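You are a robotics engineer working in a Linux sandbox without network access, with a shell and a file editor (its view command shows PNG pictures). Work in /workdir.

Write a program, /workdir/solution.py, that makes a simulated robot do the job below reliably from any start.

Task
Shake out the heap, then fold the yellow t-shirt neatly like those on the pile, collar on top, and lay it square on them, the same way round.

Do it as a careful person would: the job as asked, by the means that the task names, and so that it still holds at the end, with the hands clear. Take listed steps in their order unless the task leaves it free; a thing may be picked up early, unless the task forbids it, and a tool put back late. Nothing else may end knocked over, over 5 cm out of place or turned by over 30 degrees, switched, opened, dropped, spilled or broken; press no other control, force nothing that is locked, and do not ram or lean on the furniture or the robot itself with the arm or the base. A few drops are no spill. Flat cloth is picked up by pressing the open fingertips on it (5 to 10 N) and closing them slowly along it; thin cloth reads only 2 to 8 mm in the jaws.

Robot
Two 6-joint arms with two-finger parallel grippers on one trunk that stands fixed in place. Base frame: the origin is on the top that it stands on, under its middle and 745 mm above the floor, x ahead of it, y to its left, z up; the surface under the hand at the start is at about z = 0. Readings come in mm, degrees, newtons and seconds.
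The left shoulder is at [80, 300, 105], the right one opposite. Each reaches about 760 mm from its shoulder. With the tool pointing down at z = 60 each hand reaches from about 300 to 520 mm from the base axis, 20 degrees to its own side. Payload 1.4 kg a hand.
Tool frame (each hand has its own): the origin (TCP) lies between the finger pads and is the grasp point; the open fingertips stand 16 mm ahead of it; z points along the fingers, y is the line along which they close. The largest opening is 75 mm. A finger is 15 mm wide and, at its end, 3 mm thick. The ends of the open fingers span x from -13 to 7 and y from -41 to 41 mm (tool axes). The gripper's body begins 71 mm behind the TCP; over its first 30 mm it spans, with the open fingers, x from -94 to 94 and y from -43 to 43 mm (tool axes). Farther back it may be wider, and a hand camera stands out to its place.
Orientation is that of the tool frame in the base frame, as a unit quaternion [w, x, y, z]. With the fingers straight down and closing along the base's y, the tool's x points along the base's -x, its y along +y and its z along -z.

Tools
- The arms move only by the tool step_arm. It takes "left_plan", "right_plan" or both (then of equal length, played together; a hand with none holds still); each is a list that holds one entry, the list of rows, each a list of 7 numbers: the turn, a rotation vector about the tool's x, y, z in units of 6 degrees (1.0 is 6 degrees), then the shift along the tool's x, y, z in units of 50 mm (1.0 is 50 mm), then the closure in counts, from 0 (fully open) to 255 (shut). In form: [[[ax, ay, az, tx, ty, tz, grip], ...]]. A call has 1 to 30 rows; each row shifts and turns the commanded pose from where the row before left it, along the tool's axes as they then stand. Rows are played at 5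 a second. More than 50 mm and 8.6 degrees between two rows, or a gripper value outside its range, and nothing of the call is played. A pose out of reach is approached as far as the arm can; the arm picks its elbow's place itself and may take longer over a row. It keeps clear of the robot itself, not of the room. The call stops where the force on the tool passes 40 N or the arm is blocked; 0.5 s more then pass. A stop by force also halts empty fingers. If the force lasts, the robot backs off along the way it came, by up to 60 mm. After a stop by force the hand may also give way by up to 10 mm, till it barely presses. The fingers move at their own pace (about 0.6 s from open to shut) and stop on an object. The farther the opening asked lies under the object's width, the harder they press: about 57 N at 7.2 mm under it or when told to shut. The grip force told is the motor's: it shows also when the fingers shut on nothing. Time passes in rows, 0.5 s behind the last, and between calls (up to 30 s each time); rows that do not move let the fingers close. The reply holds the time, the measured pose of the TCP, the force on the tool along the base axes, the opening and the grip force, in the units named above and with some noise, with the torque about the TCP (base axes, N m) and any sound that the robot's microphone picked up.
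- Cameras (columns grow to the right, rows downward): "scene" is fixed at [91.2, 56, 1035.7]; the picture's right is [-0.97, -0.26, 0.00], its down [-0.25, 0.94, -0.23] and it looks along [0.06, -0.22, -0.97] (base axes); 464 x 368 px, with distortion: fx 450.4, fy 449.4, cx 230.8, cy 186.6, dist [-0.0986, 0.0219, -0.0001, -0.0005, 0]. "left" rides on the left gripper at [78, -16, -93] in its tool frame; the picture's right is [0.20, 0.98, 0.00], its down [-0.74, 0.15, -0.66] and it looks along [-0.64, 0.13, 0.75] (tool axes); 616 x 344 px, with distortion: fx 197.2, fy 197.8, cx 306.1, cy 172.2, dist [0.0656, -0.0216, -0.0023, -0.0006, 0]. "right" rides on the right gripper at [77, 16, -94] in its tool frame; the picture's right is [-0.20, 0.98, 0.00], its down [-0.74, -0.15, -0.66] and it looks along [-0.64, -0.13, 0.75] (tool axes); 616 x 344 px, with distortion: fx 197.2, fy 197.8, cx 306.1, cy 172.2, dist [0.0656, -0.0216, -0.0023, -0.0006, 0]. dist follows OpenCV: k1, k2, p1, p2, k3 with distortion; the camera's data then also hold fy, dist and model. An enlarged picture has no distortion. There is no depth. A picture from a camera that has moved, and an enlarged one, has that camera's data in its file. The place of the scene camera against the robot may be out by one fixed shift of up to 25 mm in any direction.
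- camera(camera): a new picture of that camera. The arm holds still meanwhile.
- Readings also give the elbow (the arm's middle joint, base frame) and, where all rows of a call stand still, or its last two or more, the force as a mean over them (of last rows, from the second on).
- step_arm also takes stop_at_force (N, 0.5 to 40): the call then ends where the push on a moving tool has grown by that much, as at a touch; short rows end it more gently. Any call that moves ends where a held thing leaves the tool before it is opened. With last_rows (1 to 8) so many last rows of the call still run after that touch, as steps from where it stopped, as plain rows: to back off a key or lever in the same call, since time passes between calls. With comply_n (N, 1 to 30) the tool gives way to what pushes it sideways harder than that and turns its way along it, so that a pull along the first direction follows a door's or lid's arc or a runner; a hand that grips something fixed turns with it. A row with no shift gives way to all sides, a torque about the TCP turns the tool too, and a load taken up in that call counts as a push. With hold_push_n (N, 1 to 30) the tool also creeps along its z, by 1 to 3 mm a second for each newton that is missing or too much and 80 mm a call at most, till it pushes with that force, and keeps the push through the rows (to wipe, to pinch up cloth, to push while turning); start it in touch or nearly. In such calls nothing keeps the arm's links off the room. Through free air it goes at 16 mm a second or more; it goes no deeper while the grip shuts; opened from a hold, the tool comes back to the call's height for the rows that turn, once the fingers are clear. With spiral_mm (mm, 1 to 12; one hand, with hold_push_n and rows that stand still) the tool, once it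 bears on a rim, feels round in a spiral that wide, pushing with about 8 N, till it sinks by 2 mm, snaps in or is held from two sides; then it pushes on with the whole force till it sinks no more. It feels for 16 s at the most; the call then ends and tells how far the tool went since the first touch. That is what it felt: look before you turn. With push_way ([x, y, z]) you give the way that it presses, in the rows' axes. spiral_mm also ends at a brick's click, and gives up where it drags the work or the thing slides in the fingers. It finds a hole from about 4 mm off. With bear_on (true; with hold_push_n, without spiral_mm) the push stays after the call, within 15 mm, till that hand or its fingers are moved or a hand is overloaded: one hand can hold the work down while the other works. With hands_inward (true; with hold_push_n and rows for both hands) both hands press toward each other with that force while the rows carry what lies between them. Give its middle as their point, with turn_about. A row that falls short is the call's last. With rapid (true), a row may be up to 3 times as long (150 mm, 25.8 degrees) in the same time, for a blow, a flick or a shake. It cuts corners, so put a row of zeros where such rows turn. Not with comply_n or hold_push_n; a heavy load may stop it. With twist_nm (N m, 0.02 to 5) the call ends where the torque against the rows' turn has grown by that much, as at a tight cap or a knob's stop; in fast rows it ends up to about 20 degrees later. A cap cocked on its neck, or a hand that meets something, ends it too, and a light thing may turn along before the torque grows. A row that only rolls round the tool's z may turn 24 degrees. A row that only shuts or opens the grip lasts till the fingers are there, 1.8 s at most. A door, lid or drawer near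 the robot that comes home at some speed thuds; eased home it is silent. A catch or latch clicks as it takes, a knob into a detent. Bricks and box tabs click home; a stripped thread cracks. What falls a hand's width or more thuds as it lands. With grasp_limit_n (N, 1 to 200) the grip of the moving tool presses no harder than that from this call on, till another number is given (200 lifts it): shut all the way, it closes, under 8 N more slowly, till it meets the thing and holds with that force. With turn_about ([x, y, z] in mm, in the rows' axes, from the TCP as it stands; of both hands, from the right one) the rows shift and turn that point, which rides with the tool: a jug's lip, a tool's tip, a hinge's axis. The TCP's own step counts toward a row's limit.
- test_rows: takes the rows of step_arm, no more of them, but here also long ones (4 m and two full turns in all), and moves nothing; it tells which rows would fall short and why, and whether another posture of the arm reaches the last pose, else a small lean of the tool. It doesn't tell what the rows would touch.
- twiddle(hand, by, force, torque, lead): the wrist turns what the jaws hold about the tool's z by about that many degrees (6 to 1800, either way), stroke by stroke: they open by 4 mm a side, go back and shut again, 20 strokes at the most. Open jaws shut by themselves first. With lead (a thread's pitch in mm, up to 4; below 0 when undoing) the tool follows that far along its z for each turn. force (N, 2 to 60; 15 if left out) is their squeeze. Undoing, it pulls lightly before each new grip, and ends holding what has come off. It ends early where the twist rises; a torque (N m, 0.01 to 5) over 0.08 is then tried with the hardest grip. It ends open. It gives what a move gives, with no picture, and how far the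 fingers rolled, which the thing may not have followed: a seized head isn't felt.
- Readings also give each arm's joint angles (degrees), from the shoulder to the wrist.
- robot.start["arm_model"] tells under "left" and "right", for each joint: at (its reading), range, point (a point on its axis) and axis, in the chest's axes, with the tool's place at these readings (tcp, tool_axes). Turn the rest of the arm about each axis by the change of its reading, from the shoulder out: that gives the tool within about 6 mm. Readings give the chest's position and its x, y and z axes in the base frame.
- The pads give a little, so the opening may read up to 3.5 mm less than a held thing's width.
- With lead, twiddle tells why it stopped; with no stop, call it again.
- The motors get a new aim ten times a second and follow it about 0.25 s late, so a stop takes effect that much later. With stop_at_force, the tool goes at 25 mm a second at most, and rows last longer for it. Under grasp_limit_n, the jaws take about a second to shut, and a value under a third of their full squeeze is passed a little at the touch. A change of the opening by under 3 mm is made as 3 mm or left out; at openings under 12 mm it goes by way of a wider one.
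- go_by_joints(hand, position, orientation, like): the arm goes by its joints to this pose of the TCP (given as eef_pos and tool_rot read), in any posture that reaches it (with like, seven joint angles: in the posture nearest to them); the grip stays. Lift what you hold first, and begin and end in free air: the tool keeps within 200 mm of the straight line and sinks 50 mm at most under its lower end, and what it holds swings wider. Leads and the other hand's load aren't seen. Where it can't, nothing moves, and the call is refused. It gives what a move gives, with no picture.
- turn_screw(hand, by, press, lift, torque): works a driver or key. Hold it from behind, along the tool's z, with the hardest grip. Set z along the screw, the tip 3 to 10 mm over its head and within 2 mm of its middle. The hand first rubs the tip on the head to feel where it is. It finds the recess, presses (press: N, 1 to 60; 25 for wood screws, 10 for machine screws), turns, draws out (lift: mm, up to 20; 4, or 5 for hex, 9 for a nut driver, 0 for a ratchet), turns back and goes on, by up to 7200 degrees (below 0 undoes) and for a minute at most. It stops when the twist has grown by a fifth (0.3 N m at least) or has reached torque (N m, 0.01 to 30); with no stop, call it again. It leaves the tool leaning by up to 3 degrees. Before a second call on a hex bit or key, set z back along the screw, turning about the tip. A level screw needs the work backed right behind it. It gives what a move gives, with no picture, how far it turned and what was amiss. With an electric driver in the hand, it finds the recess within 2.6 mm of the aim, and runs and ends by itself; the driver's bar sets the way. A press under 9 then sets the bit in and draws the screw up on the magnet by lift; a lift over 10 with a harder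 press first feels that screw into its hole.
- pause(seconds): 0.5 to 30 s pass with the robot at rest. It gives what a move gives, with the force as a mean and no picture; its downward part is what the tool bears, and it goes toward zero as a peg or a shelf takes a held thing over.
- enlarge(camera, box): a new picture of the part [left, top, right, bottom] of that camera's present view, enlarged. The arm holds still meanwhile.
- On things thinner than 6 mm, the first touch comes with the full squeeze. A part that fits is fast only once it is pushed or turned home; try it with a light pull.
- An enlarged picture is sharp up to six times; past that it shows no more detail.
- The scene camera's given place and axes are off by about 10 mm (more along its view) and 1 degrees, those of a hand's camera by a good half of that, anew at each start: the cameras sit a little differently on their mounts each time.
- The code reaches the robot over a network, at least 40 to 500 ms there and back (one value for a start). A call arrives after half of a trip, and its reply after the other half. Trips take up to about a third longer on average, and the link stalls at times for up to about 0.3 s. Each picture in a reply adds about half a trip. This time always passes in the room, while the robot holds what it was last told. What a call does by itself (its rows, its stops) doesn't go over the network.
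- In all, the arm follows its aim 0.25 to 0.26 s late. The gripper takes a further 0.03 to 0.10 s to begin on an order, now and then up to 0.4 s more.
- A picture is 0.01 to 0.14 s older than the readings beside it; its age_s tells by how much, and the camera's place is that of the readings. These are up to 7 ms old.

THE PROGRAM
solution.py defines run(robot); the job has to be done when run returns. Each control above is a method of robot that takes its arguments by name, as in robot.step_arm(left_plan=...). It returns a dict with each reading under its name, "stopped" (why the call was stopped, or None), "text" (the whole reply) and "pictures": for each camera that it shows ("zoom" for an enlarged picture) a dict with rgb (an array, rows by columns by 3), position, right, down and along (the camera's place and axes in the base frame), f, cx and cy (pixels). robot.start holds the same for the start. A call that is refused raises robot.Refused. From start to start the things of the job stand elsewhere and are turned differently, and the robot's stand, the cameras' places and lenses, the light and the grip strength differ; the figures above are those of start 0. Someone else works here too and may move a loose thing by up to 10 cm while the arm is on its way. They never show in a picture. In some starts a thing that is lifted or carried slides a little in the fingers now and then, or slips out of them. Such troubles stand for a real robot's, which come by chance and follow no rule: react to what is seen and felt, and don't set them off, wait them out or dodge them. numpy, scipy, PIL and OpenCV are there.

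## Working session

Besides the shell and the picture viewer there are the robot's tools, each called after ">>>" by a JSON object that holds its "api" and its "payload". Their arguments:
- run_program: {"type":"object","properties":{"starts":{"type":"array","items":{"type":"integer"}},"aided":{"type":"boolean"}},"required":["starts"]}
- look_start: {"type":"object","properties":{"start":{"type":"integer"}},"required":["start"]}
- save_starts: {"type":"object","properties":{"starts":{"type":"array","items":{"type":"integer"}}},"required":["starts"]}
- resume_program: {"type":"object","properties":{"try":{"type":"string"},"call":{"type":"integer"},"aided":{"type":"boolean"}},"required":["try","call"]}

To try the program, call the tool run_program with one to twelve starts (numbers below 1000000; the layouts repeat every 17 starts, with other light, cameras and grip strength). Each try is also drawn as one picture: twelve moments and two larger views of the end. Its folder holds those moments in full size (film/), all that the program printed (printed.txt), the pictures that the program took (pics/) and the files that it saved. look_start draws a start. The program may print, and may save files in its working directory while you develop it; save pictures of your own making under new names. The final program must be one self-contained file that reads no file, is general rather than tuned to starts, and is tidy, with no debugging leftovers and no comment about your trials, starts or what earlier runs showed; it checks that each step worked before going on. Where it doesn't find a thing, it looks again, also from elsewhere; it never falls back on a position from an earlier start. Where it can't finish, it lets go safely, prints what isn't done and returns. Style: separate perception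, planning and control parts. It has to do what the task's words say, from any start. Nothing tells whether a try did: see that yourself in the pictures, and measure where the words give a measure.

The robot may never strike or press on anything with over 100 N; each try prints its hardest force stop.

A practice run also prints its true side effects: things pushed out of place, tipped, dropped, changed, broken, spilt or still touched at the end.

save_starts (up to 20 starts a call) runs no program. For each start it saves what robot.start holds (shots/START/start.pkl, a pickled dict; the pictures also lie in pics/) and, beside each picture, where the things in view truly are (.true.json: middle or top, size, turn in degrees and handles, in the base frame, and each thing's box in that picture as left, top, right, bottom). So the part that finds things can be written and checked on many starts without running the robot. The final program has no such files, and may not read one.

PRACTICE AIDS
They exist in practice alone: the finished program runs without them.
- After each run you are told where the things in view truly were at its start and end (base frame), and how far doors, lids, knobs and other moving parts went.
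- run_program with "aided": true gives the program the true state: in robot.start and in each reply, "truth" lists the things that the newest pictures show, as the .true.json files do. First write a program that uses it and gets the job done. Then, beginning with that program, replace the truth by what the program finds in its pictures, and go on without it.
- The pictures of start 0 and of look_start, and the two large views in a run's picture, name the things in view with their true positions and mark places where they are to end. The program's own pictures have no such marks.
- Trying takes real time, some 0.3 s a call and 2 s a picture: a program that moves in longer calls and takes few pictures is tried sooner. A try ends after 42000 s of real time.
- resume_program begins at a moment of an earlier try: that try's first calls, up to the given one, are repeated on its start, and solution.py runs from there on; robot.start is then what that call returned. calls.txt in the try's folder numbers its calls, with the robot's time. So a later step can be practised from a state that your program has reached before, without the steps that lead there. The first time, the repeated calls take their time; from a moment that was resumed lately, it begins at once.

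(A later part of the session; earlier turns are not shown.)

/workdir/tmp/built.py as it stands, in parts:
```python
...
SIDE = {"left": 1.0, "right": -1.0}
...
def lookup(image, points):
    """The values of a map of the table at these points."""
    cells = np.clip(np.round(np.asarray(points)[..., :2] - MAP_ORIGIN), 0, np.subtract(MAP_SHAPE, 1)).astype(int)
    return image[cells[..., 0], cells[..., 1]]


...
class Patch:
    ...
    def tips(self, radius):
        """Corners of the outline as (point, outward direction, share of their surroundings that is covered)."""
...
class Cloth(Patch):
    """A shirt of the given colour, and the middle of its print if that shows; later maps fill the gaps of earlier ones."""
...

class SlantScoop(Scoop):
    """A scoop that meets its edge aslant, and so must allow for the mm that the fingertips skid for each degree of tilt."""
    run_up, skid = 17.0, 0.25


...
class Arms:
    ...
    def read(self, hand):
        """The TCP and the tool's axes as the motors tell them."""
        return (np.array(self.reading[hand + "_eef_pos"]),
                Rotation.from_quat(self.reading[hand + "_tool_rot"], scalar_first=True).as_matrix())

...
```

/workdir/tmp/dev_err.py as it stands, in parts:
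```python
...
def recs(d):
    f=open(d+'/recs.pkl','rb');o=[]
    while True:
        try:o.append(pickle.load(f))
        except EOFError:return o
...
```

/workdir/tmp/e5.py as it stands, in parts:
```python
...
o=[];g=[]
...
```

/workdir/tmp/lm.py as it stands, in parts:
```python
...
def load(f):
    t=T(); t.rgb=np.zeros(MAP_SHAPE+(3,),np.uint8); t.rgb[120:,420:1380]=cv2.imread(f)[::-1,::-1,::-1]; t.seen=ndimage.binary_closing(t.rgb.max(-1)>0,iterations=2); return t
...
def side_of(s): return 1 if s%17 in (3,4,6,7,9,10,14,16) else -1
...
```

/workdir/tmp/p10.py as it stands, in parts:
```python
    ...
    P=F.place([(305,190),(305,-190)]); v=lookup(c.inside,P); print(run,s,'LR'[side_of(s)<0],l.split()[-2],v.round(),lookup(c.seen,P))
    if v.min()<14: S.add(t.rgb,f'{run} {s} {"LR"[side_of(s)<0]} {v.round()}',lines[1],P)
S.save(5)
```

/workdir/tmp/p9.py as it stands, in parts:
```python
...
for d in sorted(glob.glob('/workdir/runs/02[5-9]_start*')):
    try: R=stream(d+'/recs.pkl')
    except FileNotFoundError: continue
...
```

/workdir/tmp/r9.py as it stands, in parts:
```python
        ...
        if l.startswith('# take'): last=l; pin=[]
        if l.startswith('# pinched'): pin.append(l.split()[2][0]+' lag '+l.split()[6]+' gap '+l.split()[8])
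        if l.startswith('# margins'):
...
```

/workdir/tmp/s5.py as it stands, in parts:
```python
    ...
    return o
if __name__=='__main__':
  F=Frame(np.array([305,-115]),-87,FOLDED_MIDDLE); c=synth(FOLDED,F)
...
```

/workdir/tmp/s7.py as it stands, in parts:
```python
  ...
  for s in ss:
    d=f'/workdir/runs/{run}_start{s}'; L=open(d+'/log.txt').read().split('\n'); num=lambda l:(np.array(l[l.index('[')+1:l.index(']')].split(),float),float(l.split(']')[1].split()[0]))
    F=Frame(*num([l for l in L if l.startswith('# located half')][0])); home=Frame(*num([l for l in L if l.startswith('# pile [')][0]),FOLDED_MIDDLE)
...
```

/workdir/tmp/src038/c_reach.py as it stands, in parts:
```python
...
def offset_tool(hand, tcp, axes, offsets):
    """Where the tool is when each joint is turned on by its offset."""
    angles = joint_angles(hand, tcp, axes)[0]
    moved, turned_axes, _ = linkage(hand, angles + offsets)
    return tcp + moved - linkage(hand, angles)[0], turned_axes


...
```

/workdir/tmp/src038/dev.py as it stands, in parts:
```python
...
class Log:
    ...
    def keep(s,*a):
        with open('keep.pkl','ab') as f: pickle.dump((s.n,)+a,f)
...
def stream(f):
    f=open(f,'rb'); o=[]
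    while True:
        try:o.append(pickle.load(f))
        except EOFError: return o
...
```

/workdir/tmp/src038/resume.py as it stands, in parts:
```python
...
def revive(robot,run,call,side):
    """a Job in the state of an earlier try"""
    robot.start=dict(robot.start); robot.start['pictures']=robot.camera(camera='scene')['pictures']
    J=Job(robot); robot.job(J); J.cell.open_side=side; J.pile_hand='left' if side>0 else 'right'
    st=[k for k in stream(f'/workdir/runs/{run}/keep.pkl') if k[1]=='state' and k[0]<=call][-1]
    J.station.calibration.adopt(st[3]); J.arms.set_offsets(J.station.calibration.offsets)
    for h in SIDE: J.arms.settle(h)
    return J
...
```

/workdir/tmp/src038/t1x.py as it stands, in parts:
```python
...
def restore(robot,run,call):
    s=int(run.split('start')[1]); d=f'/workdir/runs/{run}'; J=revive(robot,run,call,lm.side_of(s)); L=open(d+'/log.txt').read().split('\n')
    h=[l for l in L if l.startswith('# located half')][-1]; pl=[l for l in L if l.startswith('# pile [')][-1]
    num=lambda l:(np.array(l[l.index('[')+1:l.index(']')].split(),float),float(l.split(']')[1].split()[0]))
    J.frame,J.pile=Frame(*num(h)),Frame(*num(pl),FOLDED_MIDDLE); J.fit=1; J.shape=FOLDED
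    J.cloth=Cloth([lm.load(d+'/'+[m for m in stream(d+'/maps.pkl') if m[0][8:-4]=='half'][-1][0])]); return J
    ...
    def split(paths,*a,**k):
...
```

```bash
cd /workdir/tmp; cat lm.py; cat ../src/g_shirt.py
```

```text
import sys,glob,time; sys.path.insert(0,'/workdir/src')
from g_shirt import *
from dev import stream
class T(TableMap):
    z=4.0
    def __init__(s): pass
def load(f):
    t=T(); t.rgb=np.zeros(MAP_SHAPE+(3,),np.uint8); t.rgb[120:,420:1380]=cv2.imread(f)[::-1,::-1,::-1]; t.seen=ndimage.binary_closing(t.rgb.max(-1)>0,iterations=2); return t
def each(pat,names=None):
    for d in sorted(glob.glob('/workdir/runs/'+pat),key=lambda r:(r.split('_')[0],int(r.split('start')[-1].split('_')[0]))):
        try: M=stream(d+'/maps.pkl')
        except FileNotFoundError: continue
        for f,marks,lines,truth in M:
            if names and f[8:-4] not in names: continue
            y=[t for t in truth or [] if 'yellow' in t['name']]
            yield d.split('/')[-1]+' '+f[4:-4],load(d+'/'+f),y[0] if y else None
class Sheet:
    def __init__(s,sc=.5,box=(60,640,-380,380)): s.ims=[]; s.sc=sc; s.box=box
    def add(s,rgb,text='',pts=(),pts2=(),box=None):
        x0,x1,y0,y1=[int(v) for v in (box if box is not None else s.box)]; P=400
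        im=np.pad(rgb,((P,P),(P,P),(0,0)))[x0+140+P:x1+140+P,y0+900+P:y1+900+P][::-1,::-1,::-1]
        im=cv2.resize(np.ascontiguousarray(im),None,fx=s.sc,fy=s.sc,interpolation=cv2.INTER_AREA if s.sc<1 else cv2.INTER_CUBIC)
        for q,c,r in ((pts,(0,0,255),1),(pts2,(255,0,0),3)):
            for p in q: cv2.circle(im,(int((y1-p[1]-.5)*s.sc),int((x1-p[0]-.5)*s.sc)),r,c,-1)
        for k,t in enumerate(text.split('\n')): cv2.putText(im,t,(3,14+14*k),0,.45,(0,0,200),1)
        s.ims.append(im)
    def save(s,cols=4,name='a'):
        h=max(i.shape[0] for i in s.ims); w=max(i.shape[1] for i in s.ims); ims=[np.pad(i,((0,h-i.shape[0]),(0,w-i.shape[1]),(0,0))) for i in s.ims]
        while len(ims)%cols: ims.append(ims[0]*0)
        cv2.imwrite(f'/workdir/tmp/{name}.png',np.vstack([np.hstack(ims[i:i+cols]) for i in range(0,len(ims),cols)]))
import json,pickle
def picture(f):
    p={k:(np.array(v) if isinstance(v,list) else v) for k,v in json.load(open(f[:-4]+'.json')).items()}; p['rgb']=cv2.imread(f)[...,::-1]; return p
def side_of(s): return 1 if s%17 in (3,4,6,7,9,10,14,16) else -1
def synth(points,F,flower=False):
    t=T(); t.rgb=np.full(MAP_SHAPE+(3,),150,np.uint8); t.seen=np.ones(MAP_SHAPE,bool)
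    cv2.fillPoly(t.rgb,[(F.place(points)-MAP_ORIGIN)[:,::-1].round().astype(np.int32)],(240,200,50))
    if flower: cv2.circle(t.rgb,tuple(int(v) for v in (F.place(FLOWER)-MAP_ORIGIN)[::-1]),35,(90,110,230),-1)
    return Cloth([t])
np.set_printoptions(precision=1,suppress=True,linewidth=200)
def explain(C,now,paths,every=2):
    from c_reach import joint_angles,tool_axes,linkage,BALL_RADII,JOINT_LIMITS
    n=len(next(iter(paths.values())))
    for k in range(0,n,every):
        o=''; B={}; bad=False
        for h in SIDE:
            p=paths[h][k] if h in paths else now[h]; a,room=joint_angles(h,p[:3],tool_axes(p)); B[h]=linkage(h,a)[2]; d=np.degrees(a); m=np.minimum(d-JOINT_LIMITS[0],JOINT_LIMITS[1]-d)
            cl=C.clearance(h,B[h]); bad|=min(m.min(),room,cl)<0
            o+=f" {p.round().astype(int).tolist()} j{m.argmin()+1}:{m.min():.0f} rm{room:.0f} cl{cl:.0f} |"
        G=np.linalg.norm(B['left'][:,None]-B['right'],axis=-1)-BALL_RADII[:,None]-BALL_RADII
        if bad or G.min()<23 or k==0 or k>=n-every: print(k,o,round(G.min()),[int(v) for v in np.unravel_index(G.argmin(),G.shape)])
from b_sight import *
# =============================================================================
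# Perception: the shirt's shape
# =============================================================================
# Points of a shirt are (u, v): u runs from the hem to the collar, v across from the middle.

LENGTH, HALF_WIDTH = 437.0, 159.0
HALF_OUTLINE = np.array([(0, HALF_WIDTH), (257, HALF_WIDTH), (255, 201), (333, 243), (392, 139), (426, 61), (LENGTH, 50),
                         (426, 28), (423, 0)])
FLOWER, CUFF, EDGE_HEIGHT = np.array([290.0, 0.0]), np.array([300.0, 240.0]), 3.0
SIDE_FOLD, HEM_FOLD, CROSS_FOLD, PILE_TOP = 85.0, 72.0, 210.0, 50.0
FOLDED_MIDDLE, FOLDED_SIZE = np.array([(CROSS_FOLD + LENGTH) / 2, 0.0]), np.array([LENGTH - CROSS_FOLD, 188.0])


class Frame:
    """A place and a heading on the table."""

    def __init__(self, point, heading, local=(0.0, 0.0)):
        self.origin, self.heading = point - turned(local, heading), float(heading)

    def place(self, points):
        return self.origin + turned(points, self.heading)

    def local(self, points):
        return turned(np.asarray(points) - self.origin, -self.heading)

    def way(self, local):
        return unit(turned(local, self.heading))


def fold_line(u):
    """The v of a side's fold: inside the pile's edge, and more so at the hem, since the cloth spreads when it is turned over."""
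    return np.interp(u, [0, 280], [HEM_FOLD, SIDE_FOLD])


def pattern(sides=(), start=0.0, end=LENGTH, line=fold_line):
    """Points round a shirt whose `sides` (1, -1) are folded in, and of which u = `start` to `end` is left."""
    mask = np.zeros((500, 460), np.uint8)
    cv2.fillPoly(mask, [(np.vstack([HALF_OUTLINE, HALF_OUTLINE[::-1] * [1, -1]]) + [10, 250]).astype(np.int32)], 1)
    mask[:, :int(start) + 10] = mask[:, int(end) + 11:] = 0
    for side in sides:
        mask[(np.arange(500)[:, None] - 250) * side > line(np.arange(460) - 10)] = 0
    return cv2.findContours(mask, cv2.RETR_EXTERNAL, cv2.CHAIN_APPROX_NONE)[0][0][::8, 0] - [10.0, 250.0]


STRIP, FOLDED = pattern((1, -1)), pattern((1, -1), CROSS_FOLD)
PILED = FOLDED_MIDDLE + 0.96 * (pattern((1, -1), CROSS_FOLD, line=lambda u: FOLDED_SIZE[1] / 2 + 0 * u) - FOLDED_MIDDLE)
SKIRT = pattern()[pattern()[:, 0] < 220]


def match(patch, points, guess, shift=80, turn=25, pivot=None):
    """The frame near `guess` that lays a pattern's points on the outline, and the share of them that lie on it."""
    middle = points.mean(0) if pivot is None else pivot
    steps = np.arange(-shift, shift + 1, 10.0)
    places = guess.place(middle) + np.stack(np.meshgrid(steps, steps), -1).reshape(-1, 2)
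    trials = []
    for heading in guess.heading + np.arange(-turn, turn + 1, 5.0):
        laid = places[:, None] + turned(points - middle, heading)
        score = np.where(lookup(patch.seen, laid), np.exp(-(lookup(patch.inside, laid) / 12)**2), 0.5).mean(1)
        trials.append((score.max(), *places[score.argmax()], heading))

    def misses(values):
        cells = Frame(values[:2], values[2], middle).place(shown) - MAP_ORIGIN
        return ndimage.map_coordinates(patch.inside, cells.T, float, order=1, mode="nearest")

    values = np.array(max(trials)[1:])
    shown = points[lookup(patch.seen, Frame(values[:2], values[2], middle).place(points))]
    if len(shown) < len(points) / 4:
        return guess, 0.0
    values = least_squares(misses, values, loss="cauchy", f_scale=6.0, x_scale=[3.0, 3.0, 1.0]).x
    return Frame(values[:2], wrap(values[2]), middle), float((abs(misses(values)) < 10).mean())


def has_seam(cloth, frame):
    """Whether a darker line runs along the edge that the frame takes for the hem."""
    edge = np.array([cloth.edge(frame.place([0, v]), frame.way([-1, 0]), 3.0, 25.0) for v in range(-130, 131, 10)])
    points = edge[:, None, None] + turned(np.stack(np.meshgrid(range(2, 32), range(-4, 5, 2)), -1), frame.heading)
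    green = cv2.GaussianBlur(cloth.rgb[..., 1].astype(np.float32), (0, 0), 0.8)
    shade = ndimage.map_coordinates(green, np.moveaxis(points - MAP_ORIGIN, -1, 0), order=1).mean(1)
    dips = np.minimum(shade[:, :-8], shade[:, 8:]) / np.maximum(shade[:, 4:-4], 1) - 1
    return np.median(ndimage.maximum_filter1d(dips, 3, axis=1), 0).max() > 0.04


def find_skirt(cloth, guess):
    """The frame of a shirt whose hem and lower flanks lie flat, or None."""
    found = [match(cloth, SKIRT, guess, 40, 10)]
    found += [match(cloth, SKIRT, Frame(cloth.centre, heading, SKIRT.mean(0)), 180, 45) for heading in range(0, 360, 90)]
    found = [(frame, fit) for frame, fit in found if fit > 0.7 and lookup(cloth.inside, frame.place(SKIRT.mean(0))) > 40]
    return max(found, key=lambda one: one[1] + 0.35 * has_seam(cloth, one[0]))[0] if found else None


def without_fold(side):
    """The part of the outline that stays where it is when that side is folded in."""
    points = pattern([side])
    return points[points[:, 1] * side < fold_line(points[:, 0]) - 8]


def without_corner(points, side):
    return points[(points[:, 0] > 180) | (points[:, 1] * side < 0)]


def lies_spread(cloth, frame, side):
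    """Whether the hem's corner and the sleeve on that side lie spread out, as far as they are seen."""
    points = frame.place(np.array([(22, HALF_WIDTH - 27), (80, HALF_WIDTH - 21), (305, 190)]) * [1, side])
    return ((lookup(cloth.inside, points) > 0) | ~lookup(cloth.seen, points)).all()


def flat_edge(cloth, frame):
    """Points on the outline of the shirt's lower part, which lies flat, and the outward directions there."""
    outline = ndimage.gaussian_filter1d(cloth.outline, 2, axis=0, mode="wrap")
    (u, v), chosen = frame.local(outline).T, ndimage.minimum_filter1d(lookup(cloth.seen, outline), 20, mode="wrap")
    hem, flank = (abs(u) < 15) & (abs(v) < HALF_WIDTH - 15), (abs(abs(v) - HALF_WIDTH) < 12) & (u > 15) & (u < 160)
    chosen = np.flatnonzero(chosen & (hem | flank))[::6]
    outward = turned(np.where(hem[:, None], [-1, 0], np.sign(v)[:, None] * [0, 1]), frame.heading)
    return at_height(outline[chosen], EDGE_HEIGHT), at_height(outward[chosen], 0.0)


def patch_in(view, colour, z):
    """The area and the middle of the patch of that colour, taken to lie at height z."""
    try:
        top = Cloth([TableMap([view], z)], colour)
    except Setback:
        return 0.0, None
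    return top.area, top.centre


def folded_frame(top, guess=None):
    """The frame of a folded shirt that lies face up, by its outline and its print or a guess, and how well it fits."""
    if top.flower is not None:
        return match(top, PILED, Frame(top.flower, 0.0, FLOWER), 10, 180, FLOWER)
    if guess is None:
        raise Setback("the print of the folded shirt does not show")
    return match(top, PILED, Frame(top.centre, guess.heading, FOLDED_MIDDLE), 20, 30)


def margins(top, pile):
    """By how much a shirt reaches beyond the pile's fold, first flank, collar and second flank; slivers do not count."""
    core = pile.local(np.argwhere(top.inside >= min(10, top.inside.max())) + MAP_ORIGIN)
    low, high = np.percentile(core, [0.3, 99.7], axis=0) - FOLDED_MIDDLE
    return np.r_[-low, high] + 10 - np.tile(FOLDED_SIZE / 2, 2)
```

```bash
cd /workdir/tmp; cat ../src/e_arms.py; sed -n 1,140p ../src/c_reach.py
```

```text
from c_reach import *
# =============================================================================
# Control: the arms
# =============================================================================


class Arms:
    """Keeps the commanded poses of both hands and plays planned paths."""

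    def __init__(self, robot):
        self.robot = robot
        self.cell = Cell()
        self.reading = robot.start
        self.aim = {hand: self.read(hand) for hand in SIDE}
        self.now = {hand: self.true_pose(hand, self.aim[hand], 0.0) for hand in SIDE}
        self.opening = {hand: OPEN for hand in SIDE}
        self.way_back = {}

    def read(self, hand):
        """The TCP and the tool's axes as the motors tell them."""
        return (np.array(self.reading[hand + "_eef_pos"]),
                Rotation.from_quat(self.reading[hand + "_tool_rot"], scalar_first=True).as_matrix())

    def true_pose(self, hand, tool, near_spin):
        return pose_from_axes(*offset_tool(hand, *tool, self.cell.offsets[hand]), near_spin)

    def measured(self, hand):
        return self.true_pose(hand, self.read(hand), self.now[hand][3])

    def set_offsets(self, offsets):
        self.cell.offsets = offsets
        self.now = {hand: self.true_pose(hand, self.aim[hand], self.now[hand][3]) for hand in SIDE}

    def gap(self, hand):
        return self.reading[hand + "_finger_gap"]

    def holds(self, hand):
        return self.opening[hand] == 0 and self.gap(hand) >= EMPTY_GAP

    def force(self, hand):
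        return np.array(self.reading[hand + "_contact_force"])

    def move(self, keys, pace=70.0, firm=(), opening=None, turn_pace=20.0, **options):
        """Moves the hands through their key poses, `pace` mm a row."""
        paths = self.cell.rows(self.now, keys, firm, pace, turn_pace)
        if paths is None:
            raise NoWay(f"no clear path for the {' and '.join(keys)} hand")
        self.play(paths, opening, **options)

    def play(self, paths, opening=None, **options):
        """Plays paths that begin at the present poses; `opening` gives a hand one opening, or one a row."""
        count = len(next(iter(paths.values()))) - 1
        gaps = {hand: np.broadcast_to((opening or {}).get(hand, self.opening[hand]), count) for hand in paths}
        done, restarts, holding = 0, 0, list(filter(self.holds, paths))
        while done < count:
            part = {hand: np.vstack([self.now[hand], path[done + 1:done + 25]]) for hand, path in paths.items()}
            played, trouble = self.send(part, {hand: gaps[hand][done:done + 24] for hand in paths}, options)
            done += played
            self.way_back = {hand: np.vstack([self.now[hand], path[max(done - 1, 0)::-1]]) for hand, path in paths.items()}
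            if any(self.opening[hand] == 0 and not self.holds(hand) for hand in holding):
                raise Slipped("the shirt slipped from the fingers")
            if trouble and "left the tool" in trouble and restarts < 5:
                restarts += 1
            elif trouble and "stop_at_force" in options:
                return
            elif trouble and "out of reach" in trouble and restarts < 5:
                restarts, done = restarts + 1, done + 1
            elif trouble:
                if "blocked" in trouble:
                    self.send({hand: path[:3] for hand, path in self.way_back.items()},
                              {hand: np.full(2, self.opening[hand]) for hand in paths}, {})
                raise (Bumped if "force" in trouble or "blocked" in trouble else Setback)(trouble)

    def send(self, paths, gaps, options):
        """One call of step_arm: gives the number of rows that were played in full, and what cut it short."""
        cuts = np.ceil(spacing(paths, 140.0, 18.0) * 0.8 + 1e-6)
        for path in paths.values():
            turns = Rotation.from_matrix(tool_axes(path))
            cuts = np.maximum.reduce([cuts, np.ceil(np.degrees((turns[:-1].inv() * turns[1:]).magnitude()) / 23.5),
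                                      np.ceil(np.linalg.norm(np.diff(path[:, :3], axis=0), axis=1) / 140.0)])
        cuts = cuts[np.cumsum(cuts) <= 30]
        ticks = np.interp(np.arange(cuts.sum() + 1), np.r_[0, np.cumsum(cuts)], np.arange(len(cuts) + 1))
        rows, aims = {}, {}
        for hand, path in paths.items():
            path = resample(path, ticks)
            points, axes = offset_tool(hand, path[:, :3], tool_axes(path), -self.cell.offsets[hand])
            points[0], axes[0] = self.aim[hand]
            aims[hand], turns = (points[-1], axes[-1]), Rotation.from_matrix(axes)
            rows[hand] = np.c_[(turns[:-1].inv() * turns[1:]).as_rotvec(degrees=True) / 6.0,
                               turns[:-1].inv().apply(np.diff(points, axis=0)) / 50.0,
                               np.round(255 * (1 - np.clip(gaps[hand][ticks[:-1].astype(int)] / OPEN, 0, 1)))]
        every = np.vstack(list(rows.values()))
        if np.linalg.norm(every[:, :3], axis=1).max() > 1.42 or np.linalg.norm(every[:, 3:6], axis=1).max() > 0.99:
            options = dict(options, rapid=True)
        self.reading = self.robot.step_arm(**{hand + "_plan": [part.tolist()] for hand, part in rows.items()}, **options)
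        short = [line for line in self.reading["text"].splitlines() if "out of reach" in line]
        trouble = self.reading["stopped"] or (short[0] if short else None)
        played = len(cuts)
        if trouble:
            row = re.search(r"row (\d+)", trouble)
            played = int(ticks[min(int(row.group(1)), len(ticks) - 1) - 1]) if row else played - 1
        for hand, path in paths.items():
            self.aim[hand] = self.read(hand) if trouble else aims[hand]
            self.now[hand] = self.measured(hand) if trouble else path[played].copy()
            self.opening[hand] = float(gaps[hand][min(played, len(cuts) - 1)])
        return played, trouble

    def grip(self, opening, **options):
        self.play({hand: np.tile(self.now[hand], (2, 1)) for hand in opening}, opening, **options)

    def settle(self, hand):
        """Sets the robot's aim to the pose kept here, from which it has crept while pushing."""
        tcp, axes = self.aim[hand]
        try:
            self.reading = self.robot.go_by_joints(
                hand=hand, position=tcp.tolist(), orientation=Rotation.from_matrix(axes).as_quat(scalar_first=True).tolist(),
                like=self.reading[hand + "_joint angles"])
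        except self.robot.Refused as refusal:
            self.robot.note('refused', refusal)  # DEV
            self.aim[hand] = (self.read(hand)[0], axes)
            self.now[hand] = self.true_pose(hand, self.aim[hand], self.now[hand][3])
from g_shirt import *
# =============================================================================
# Planning: the arms' reach and paths
# =============================================================================
# A pose is (x, y, z, spin, lean_x, lean_y): the tool points down, is spun about the
# vertical, and is then leant so that the fingers point towards (lean_x, lean_y).

UPPER_ARM, FOREARM, FOREARM_OFFSET, WRIST_LINK = 264.0, 245.0, 60.0, 74.0
TOOL_LENGTH, TOOL_OFFSET, FINGERTIP, OPEN, EMPTY_GAP = 166.3, 44.0, 16.0, 75.0, 0.4
SHOULDER_HEIGHT, SHOULDER_OFFSET = 105.0, 20.0
JOINT_LIMITS = np.array([[-140.0, -60.0, 0.0, -85.5, -78.0, -115.0], [140.0, 115.0, 170.0, 85.5, 78.0, 115.0]])
UP = np.array([0.0, 0.0, 1.0, 0.0, 0.0, 0.0])
LEAN_STEP = 6.0
LEANS = np.stack(np.meshgrid(*[np.arange(-120.0, 121.0, LEAN_STEP)] * 2, indexing="ij"), -1)


def foot(hand):
    return np.array([60.0, 300.0 * SIDE[hand]])


def pose(xy, z, spin, tilt=0.0):
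    """A pose whose fingers close along a level line, tilted about that line."""
    return np.array([xy[0], xy[1], z, spin, *(tilt * direction(spin))])


def tool_axes(poses):
    poses = np.asarray(poses, float)
    flat = poses.reshape(-1, 6)
    spin = np.radians(flat[:, 3])
    down = np.zeros((len(flat), 3, 3))
    down[:, 0, 0], down[:, 1, 0] = -np.cos(spin), -np.sin(spin)
    down[:, 0, 1], down[:, 1, 1] = -np.sin(spin), np.cos(spin)
    down[:, 2, 2] = -1.0
    lean = Rotation.from_rotvec(np.c_[flat[:, 5], -flat[:, 4], np.zeros(len(flat))], degrees=True)
    return (lean.as_matrix() @ down).reshape(poses.shape[:-1] + (3, 3))


def on_tips(poses):
    """The poses moved back so that the fingertips, not the TCP, are at their points."""
    poses = np.array(poses, float)
    axes = tool_axes(poses)
    poses[..., :3] -= FINGERTIP * axes[..., 2]
    poses[..., 2] += 5.5 * abs(axes[..., 2, 0])
    return poses


def tips_of(poses):
    return poses[..., :3] + FINGERTIP * tool_axes(poses)[..., 2]


def stroked(poses, shift, cant):
    """The poses with their fingertips shifted along the line of closing, and canted farther that way."""
    line, poses = direction(poses[..., 3] + 90).T, poses.copy()
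    poses[..., :2] += (shift - FINGERTIP * np.radians(cant)) * line
    poses[..., 4:] += cant * line
    return poses


def obliquity(skew):
    """How much longer a stroke has to be that is turned by that angle."""
    return 1 / np.maximum(abs(np.cos(np.radians(skew))), 0.75)


def pose_from_axes(position, axes, near_spin):
    lean = unit(axes[:2, 2]) * np.degrees(np.arccos(np.clip(-axes[2, 2], -1, 1)))
    down = Rotation.from_rotvec([-lean[1], lean[0], 0.0], degrees=True).as_matrix() @ axes
    return np.array([*position, near_spin + wrap(bearing(-down[:2, 0]) - near_spin), *lean])


def dot(a, b):
    return np.einsum("...i,...i", a, b)


def arm_plane(swing):
    """The level directions along and across the arm, and a function for the directions in its plane."""
    out = np.stack([np.cos(swing), np.sin(swing), np.zeros_like(swing)], -1)
    across = np.stack([-out[..., 1], out[..., 0], out[..., 2]], -1)
    return out, across, lambda angle: np.sin(angle)[..., None] * out + np.cos(angle)[..., None] * UP[:3]


def joint_angles(hand, tcp, axes):
    """Inverse kinematics: the six joint angles in radians, and the room left to full stretch and to the arm's axis."""
    x, y, z = axes[..., 0], axes[..., 1], axes[..., 2]
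    rel = tcp - TOOL_OFFSET * x - TOOL_LENGTH * z - [*foot(hand), SHOULDER_HEIGHT]
    swing = np.arctan2(rel[..., 1], rel[..., 0])
    out, across, ray = arm_plane(swing)
    pitch = np.arctan2(-z[..., 2], dot(z, out))
    radius = np.hypot(rel[..., 0], rel[..., 1])
    r, h = radius - SHOULDER_OFFSET - WRIST_LINK * np.cos(pitch), rel[..., 2] + WRIST_LINK * np.sin(pitch)
    span, fore = np.hypot(r, h), np.hypot(FOREARM, FOREARM_OFFSET)
    bend = np.arccos(np.clip((span**2 - UPPER_ARM**2 - fore**2) / (2 * UPPER_ARM * fore), -1, 1))
    shoulder = np.arctan2(r, h) - np.arctan2(fore * np.sin(bend), UPPER_ARM + fore * np.cos(bend))
    elbow = bend + np.arctan2(FOREARM_OFFSET, FOREARM)
    back = ray(pitch)
    angles = [swing, shoulder, elbow, pitch - shoulder - elbow + np.pi / 2, np.arcsin(np.clip(dot(z, across), -1, 1)),
              np.arctan2(dot(y, back), -dot(x, back))]
    return np.stack(angles, -1), np.minimum((UPPER_ARM + fore - 5 - span) / 2, (radius - 70) / 4)


def linkage(hand, angles):
    """Forward kinematics: the TCP, the tool's axes, and the centres of balls that cover the arm."""
    swing, shoulder, elbow, nod, yaw, roll = np.moveaxis(angles, -1, 0)
    out, across, ray = arm_plane(swing)
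    base = np.array([*foot(hand), SHOULDER_HEIGHT])
    joint = base + SHOULDER_OFFSET * out + UPPER_ARM * ray(shoulder)
    along, ahead, back = ray(shoulder + elbow), ray(shoulder + elbow + nod), ray(shoulder + elbow + nod - np.pi / 2)
    bar = joint + FOREARM_OFFSET * ray(shoulder + elbow - np.pi / 2)
    wrist = bar + FOREARM * along + WRIST_LINK * ahead
    yaw, roll = yaw[..., None], roll[..., None]
    z, aside = np.cos(yaw) * ahead + np.sin(yaw) * across, np.cos(yaw) * across - np.sin(yaw) * ahead
    x, y = np.sin(roll) * aside - np.cos(roll) * back, np.cos(roll) * aside + np.sin(roll) * back
    tcp = wrist + TOOL_OFFSET * x + TOOL_LENGTH * z
    balls = [joint, bar + 54 * along, bar + 140 * along, bar + FOREARM * along, wrist + 65 * back, wrist,
             tcp - TOOL_OFFSET * x - 100 * z, tcp + 78 * x - 16 * SIDE[hand] * y - 93 * z, tcp - 20 * x - 45 * z,
             (base + joint) / 2]
    return tcp, np.stack([x, y, z], -1), np.stack(balls, -2)


def offset_tool(hand, tcp, axes, offsets):
    """Where the tool is when each joint is turned on by its offset."""
    angles = joint_angles(hand, tcp, axes)[0]
    moved, turned_axes, _ = linkage(hand, angles + offsets)
    return tcp + moved - linkage(hand, angles)[0], turned_axes


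BALL_RADII = np.array([57.0, 50.0, 42.0, 48.0, 44.0, 40.0, 58.0, 30.0, 38.0, 48.0])
ARM_GAP = 22.0
HAND_BALLS, HAND_RADII, CAMERA_BALL = slice(6, 9), np.array([60.0, 30.0, 55.0]), 7


def resample(path, ticks):
    return np.stack([np.interp(ticks, np.arange(len(path)), column) for column in path.T], 1)


class Cell:
    """The space that the arms keep to: off the wall ahead, the mast, and the wall and shelf at the sides."""
    FRONT, BACK, FLANK = 630.0, -170.0, 425.0
    EAVES, HEADROOM = 188.0, np.array([400.0, 377.0, 370.0, 364.0, 356.0, 356.0, 340.0, 372.0, 360.0, 400.0])

    def __init__(self):
```

```bash
cd /workdir/tmp; cat > u1.py <<'E'
# u1.py RUN starts KIND(h2|t1) [scale] : finger tracks of the first pinch on the map before it
from lm import *
from c_reach import *
from scipy.spatial.transform import Rotation
sc=float(sys.argv[4]) if len(sys.argv)>4 else 2.2; ims=[]
def tools(d):
    off=[k for k in stream(d+'/keep.pkl') if k[1]=='state']; R={r[0]:r for r in stream(d+'/recs.pkl')}
    def at(n,h):
        r=R[n][3]; o=[k for k in off if k[0]<=n][-1][2]
        p,a=offset_tool(h,np.array(r[h+'_eef_pos']),Rotation.from_quat(r[h+'_tool_rot'],scalar_first=True).as_matrix(),o[h]); return p,a,r[h+'_finger_gap'],np.array(r[h+'_contact_force'])
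    return R,at
def takes(d):
    L=open(d+'/log.txt').read().split('\n'); n=0; out=[]
    for l in L:
        if l[:1].isdigit(): n=int(l.split()[0])
        elif l.startswith('# take'): out.append([n,[]])
        elif l.startswith('# pinched'): out[-1][1].append((n,l.split()[2],l))
    return out
if __name__=='__main__':
  for s in sys.argv[2].split(','):
    s,k=(s+':0').split(':')[:2]; run=sys.argv[1]
    if '/' in s: run,s=s.split('/')
    d=f'/workdir/runs/{run}_start{s}'; R,at=tools(d); M=stream(d+'/maps.pkl')
    T=[t for t in takes(d) if any(x in t[1][0][2] for x in dict(h2=('SlantScoop',' Scoop 45'),t1=(' Scoop 48',))[sys.argv[3]])][int(k)]
    m=[m for m in M if int(m[0][4:7])<=T[0] and m[0][8:-4] in('side','tuck','half')][-1]; t=load(d+'/'+m[0])
    c=np.mean([at(T[1][0][0],h)[0][:2] for h in SIDE],0).round().astype(int); x0,x1,y0,y1=c[0]-115,c[0]+115,c[1]-80,c[1]+80
    if side_of(int(s))<0: x0,x1,y0,y1=c[0]-80,c[0]+80,c[1]-115,c[1]+115
    im=cv2.resize(np.ascontiguousarray(t.rgb[x0+140:x1+140,y0+900:y1+900][::-1,::-1,::-1]),None,fx=sc,fy=sc,interpolation=cv2.INTER_CUBIC)
    px=lambda p:(int((y1-p[1]-.5)*sc),int((x1-p[0]-.5)*sc)); txt=[f'{run} {s}']
    for h in SIDE:
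        ends=[p for p in T[1] if p[1]==h]; n0=T[0]
        for j,(n1,_,l) in enumerate(ends):
            ns=[n for n in range(n0+1,n1+1) if R[n][1]=='step_arm' and h+'_plan' in R[n][2]]; n0=n1; o=''
            for n in ns:
                p,a,g,F=at(n,h); tips=[np.array([p+16*a[:,2]+sg*(g/2)*a[:,1]+x*a[:,0] for x in(-10,5)]) for sg in(1,-1)]
                if min(q[:,2].min() for q in tips)>14: continue
                tips.sort(key=lambda q:-lookup(Cloth([t]).inside,q.mean(0)[:2]) if 0 else 0)
                for q in tips: cv2.line(im,px(q[0]),px(q[1]),((0,0,255),(255,0,0))[j],2 if n==n1 else 1); cv2.circle(im,px(q[q[:,2].argmin()]),2,((0,0,255),(255,0,0))[j],-1)
                o+=' [g%.0f z%.0f/%.0f F%.0f]'%(g,tips[0][:,2].min(),tips[1][:,2].min(),F[2])
            txt.append(h[0]+' '+l.split('gap')[1].split()[0]); print(s,h[0],o,l[l.index('lag'):])
    for i,x in enumerate(txt): cv2.putText(im,x,(3,13+14*i),0,.45,(0,0,0),1)
    ims.append(im)
  n=min(len(ims),int(sys.argv[5]) if len(sys.argv)>5 else 4)
  while len(ims)%n: ims.append(ims[0]*0)
  cv2.imwrite('a.png',np.vstack([np.hstack(ims[i:i+n]) for i in range(0,len(ims),n)]))
E
python u1.py 038 173,174,176,177,179,180,184,186 h2
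```

```text
173 l  [g48 z-3/1 F6] [g48 z-4/0 F8] [g29 z-4/0 F11] [g3 z-1/-1 F14] lag 5.0 gap 3.4 [1.9 5.6 0.6]
173 r  [g47 z-3/2 F19] [g47 z-1/3 F11] [g29 z-1/3 F7] [g4 z2/3 F8] lag -1.1 gap 3.6 [1.4 0.1 5.4]
174 l  [g48 z-3/1 F1] [g48 z-5/-1 F6] [g48 z-6/-2 F9] [g30 z-5/-1 F12] [g4 z-3/-2 F16] lag 1.3 gap 3.7 [ 0.8  1.  -0.8]
174 r  [g47 z-3/1 F14] [g30 z-3/-0 F10] [g29 z-2/0 F8] [g0 z-0/-0 F4] lag 1.3 gap 0.0 [-3.2 -2.8  2.7]
174 r  [g12 z-1/1 F4] [g59 z-3/4 F17] [g37 z-4/1 F16] [g37 z-3/1 F8] [g2 z-1/-0 F5] lag -0.7 gap 2.2 [ 6.  -7.2  2.4]
176 l  [g48 z1/4 F2] [g48 z-2/2 F3] [g48 z-3/0 F7] [g48 z-3/0 F13] [g30 z-4/-0 F14] [g3 z-2/-1 F19] lag 6.7 gap 3.4 [6.7 2.4 0.4]
176 r  [g48 z-0/3 F5] [g48 z-1/2 F11] [g30 z-1/1 F11] [g30 z-0/1 F6] [g0 z-1/-1 F5] lag 10.0 gap 0.0 [-13.1  -1.9   2.2]
176 r  [g12 z-1/1 F8] [g60 z-1/4 F7] [g60 z-2/3 F11] [g38 z-2/2 F11] [g38 z-1/1 F8] [g38 z-1/2 F6] [g2 z0/1 F3] lag -0.1 gap 2.5 [ 4.2 -8.7  3.7]
177 l  [g48 z-1/2 F7] [g48 z-1/2 F7] [g48 z-1/2 F11] [g30 z-2/2 F12] [g3 z0/1 F16] lag -0.7 gap 3.2 [-3.1  2.7  2.3]
177 r  [g47 z-0/4 F22] [g47 z1/5 F12] [g29 z1/3 F11] [g30 z1/3 F8] [g29 z1/4 F5] [g2 z1/2 F3] lag -0.6 gap 1.8 [-2.7 -5.3  4.5]
177 r  [g12 z2/4 F3] [g60 z-1/8 F24] [g60 z0/9 F14] [g37 z0/5 F14] [g37 z1/5 F10] [g37 z1/6 F6] [g2 z2/3 F5] lag -3.8 gap 1.8 [ 8.7 -8.5  5.4]
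179 l  [g48 z-1/2 F1] [g48 z-2/1 F8] [g48 z-3/1 F9] [g27 z-3/0 F13] [g4 z-1/-0 F13] lag 2.3 gap 3.8 [1.9 1.3 1. ]
179 r  [g47 z7/9 F1] [g47 z1/4 F1] [g47 z-3/-0 F6] [g47 z-3/-1 F10] [g30 z-3/-1 F8] [g2 z-2/-2 F5] lag 12.5 gap 1.8 [-9.8  7.9  1.3]
179 r  [g12 z-3/-1 F4] [g12 z13/15 F-1] [g60 z5/8 F2] [g60 z-1/2 F1] [g60 z-3/-0 F9] [g60 z-4/-1 F12] [g37 z-4/-1 F10] [g3 z-1/-1 F8] lag 11.3 gap 2.8 [0.1 6.2 1.8]
180 l  [g48 z0/3 F2] [g48 z-2/1 F3] [g48 z-3/0 F8] [g29 z-4/-0 F13] [g4 z-2/-1 F18] lag 4.6 gap 3.5 [3.3 3.3 0.3]
180 r  [g47 z-1/3 F11] [g30 z-1/2 F8] [g30 z-0/2 F8] [g0 z1/1 F4] lag 4.4 gap 0.0 [-7.3 -2.7  3.6]
180 r  [g12 z-0/2 F6] [g59 z-1/5 F12] [g37 z-1/3 F10] [g37 z-1/3 F10] [g2 z1/1 F4] lag 2.4 gap 1.9 [ 2.7 -6.3  4.3]
184 l  [g50 z-2/1 F1] [g50 z-4/-1 F7] [g50 z-4/-1 F11] [g30 z-5/-1 F10] [g3 z-2/-2 F15] lag 11.5 gap 3.0 [11.5  3.2 -1.2]
184 r  [g48 z0/3 F2] [g47 z-1/2 F11] [g30 z-1/2 F8] [g2 z1/1 F6] lag 8.0 gap 2.1 [-7.5  3.1  3.8]
184 r  [g12 z-1/1 F5] [g60 z-0/5 F7] [g60 z-1/4 F11] [g37 z-1/2 F10] [g37 z-1/2 F8] [g4 z1/2 F4] lag 6.3 gap 3.9 [ 0.1 -3.3  4.3]
186 l  [g48 z0/4 F2] [g48 z-3/1 F1] [g48 z-5/-1 F6] [g48 z-5/-1 F10] [g30 z-5/-1 F12] [g4 z-3/-2 F16] lag 0.6 gap 3.6 [-0.2  1.3 -0.7]
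186 r  [g48 z-0/3 F1] [g48 z-2/1 F10] [g30 z-2/0 F9] [g30 z-2/0 F7] [g0 z-1/-1 F3] lag 4.5 gap 0.0 [-7.5 -3.2  2.5]
186 r  [g12 z-1/1 F5] [g60 z-1/5 F8] [g60 z-2/4 F11] [g37 z-2/2 F11] [g37 z-2/2 F7] [g1 z-1/-1 F4] lag 4.0 gap 1.2 [-0.4 -8.1  2.3]
```

View /workdir/tmp/a.png

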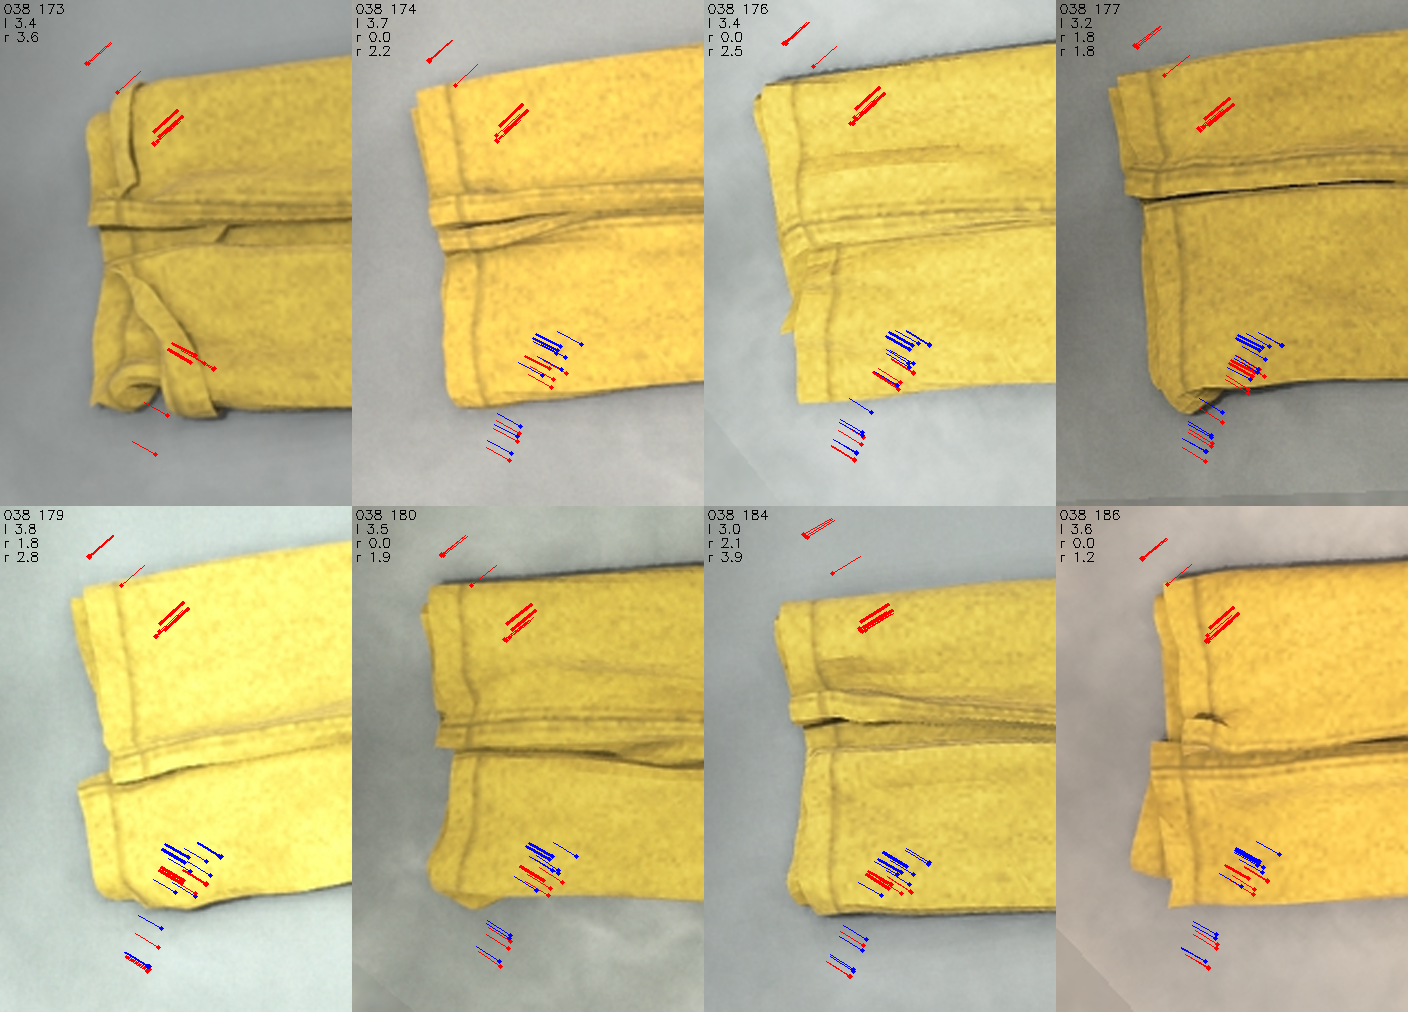

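```bash
cd /workdir/tmp; python u1.py 038 173,174,176,177,179,184,186,184:1 t1
```

```text
173 l  [g51 z-0/6 F6] [g51 z-1/6 F9] [g32 z-2/2 F19] [g32 z-1/2 F11] [g31 z0/6 F2] [g4 z0/1 F2] lag -4.0 gap 4.2 [ 2.5 -3.5  4.4]
173 l  [g11 z0/3 F2] [g62 z-1/10 F6] [g62 z-1/9 F10] [g40 z-2/3 F22] [g40 z-2/2 F16] [g40 z-1/4 F6] [g5 z0/2 F3] lag -4.1 gap 4.7 [ 6.6 -8.5  4.6]
173 r  [g48 z-3/5 F1] [g48 z-4/3 F10] [g30 z-5/2 F12] [g6 z-1/0 F15] lag -0.0 gap 6.2 [-2.   0.  -0.2]
174 l  [g48 z-0/7 F5] [g48 z-0/6 F9] [g30 z-1/4 F14] [g10 z3/5 F0] [g6 z1/3 F7] lag -1.9 gap 5.5 [ 5.6 -0.7  5.7]
174 r  [g47 z-4/4 F2] [g47 z-6/1 F7] [g47 z-7/1 F9] [g30 z-6/0 F10] [g9 z-0/2 F4] [g9 z-3/-1 F14] lag -3.5 gap 8.9 [-5.4 -3.  -1.5]
176 l  [g48 z1/7 F12] [g30 z-0/3 F24] [g30 z1/4 F10] [g3 z3/3 F4] lag -3.3 gap 3.1 [ 2.4 -2.9  6.5]
176 l  [g12 z2/5 F3] [g60 z1/11 F11] [g39 z-0/5 F23] [g39 z1/5 F15] [g38 z2/11 F1] [g7 z5/7 F2] lag -6.9 gap 7.4 [  7.4 -11.2   9.1]
176 r  [g50 z-1/6 F3] [g50 z-2/5 F10] [g30 z-3/4 F13] [g7 z0/2 F15] lag -3.0 gap 6.8 [-8.7 -1.8  1.5]
177 l  [g54 z1/8 F9] [g34 z1/5 F12] [g34 z2/6 F7] [g1 z4/4 F7] lag -3.0 gap 0.6 [ 3.7 -1.6  7.4]
177 l  [g12 z2/5 F3] [g66 z1/11 F10] [g42 z1/6 F18] [g42 z2/5 F13] [g42 z2/5 F8] [g2 z2/3 F3] lag -4.8 gap 1.9 [ 6.2 -9.3  6.1]
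177 r  [g47 z-3/4 F8] [g30 z-3/3 F7] [g6 z-1/1 F12] lag -2.8 gap 6.0 [-1.2 -2.7  0.4]
179 l  [g49 z1/7 F6] [g49 z0/7 F9] [g49 z-0/6 F13] [g30 z-1/2 F21] [g30 z-1/2 F16] [g30 z0/3 F7] [g4 z1/2 F6] lag 0.3 gap 4.0 [1.6 0.8 4.8]
179 l  [g12 z1/3 F8] [g60 z0/10 F11] [g38 z-1/5 F21] [g38 z0/5 F12] [g6 z1/3 F3] lag -2.0 gap 6.0 [ 7.8 -5.7  5.4]
179 r  [g48 z-0/6 F2] [g48 z-2/4 F5] [g48 z-3/4 F6] [g48 z-4/3 F9] [g30 z-4/2 F9] [g7 z-1/0 F15] lag 2.4 gap 6.8 [-14.2   3.3  -0.3]
184 l  [g51 z0/7 F7] [g51 z-0/6 F9] [g31 z-1/2 F15] [g32 z-1/2 F12] [g32 z-0/2 F7] [g2 z0/1 F10] lag 13.7 gap 2.3 [-2.7 13.6  4. ]
184 l  [g12 z0/2 F10] [g63 z0/8 F8] [g63 z0/8 F8] [g62 z-0/8 F14] [g39 z-1/2 F19] [g39 z-1/1 F16] [g39 z-0/2 F8] [g2 z-1/-1 F16] lag 26.1 gap 2.1 [-0.4 21.3  2.9]
184 r  [g48 z1/8 F2] [g48 z-2/5 F2] [g48 z-4/3 F9] [g29 z-4/2 F8] [g7 z-1/1 F13] lag 2.4 gap 6.9 [-8.2  2.   0. ]
186 l  [g54 z1/7 F10] [g34 z-0/3 F13] [g34 z0/3 F10] [g34 z1/5 F4] [g0 z2/2 F3] lag -3.4 gap 0.5 [ 2.6 -2.5  5.5]
186 l  [g12 z2/5 F0] [g66 z1/11 F8] [g66 z0/11 F13] [g41 z-1/4 F18] [g41 z-0/3 F11] [g41 z0/4 F8] [g0 z2/2 F4] lag -2.5 gap 0.0 [ 7.4 -5.9  5.2]
186 r  [g47 z-1/6 F3] [g47 z-3/4 F4] [g47 z-5/2 F10] [g30 z-5/2 F12] [g8 z-1/1 F17] lag 2.5 gap 7.7 [-1.9  2.4 -0.1]
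184 l  [g50 z1/7 F4] [g50 z0/6 F10] [g32 z-1/3 F15] [g32 z-1/1 F17] [g32 z-0/1 F10] [g32 z0/3 F4] [g0 z1/1 F1] lag -9.4 gap 0.0 [ 2.1 -9.2  4.3]
184 l  [g12 z1/4 F2] [g62 z0/10 F10] [g39 z-1/4 F22] [g39 z-1/3 F15] [g39 z-0/3 F10] [g39 z1/9 F1] [g0 z1/1 F1] lag -5.3 gap 0.0 [  5.  -10.2   4.3]
184 r  [g48 z1/8 F1] [g48 z-3/4 F2] [g48 z-5/2 F11] [g28 z-4/2 F10] [g7 z-1/0 F17] lag 1.1 gap 6.7 [-7.9  1.2 -0.3]
```

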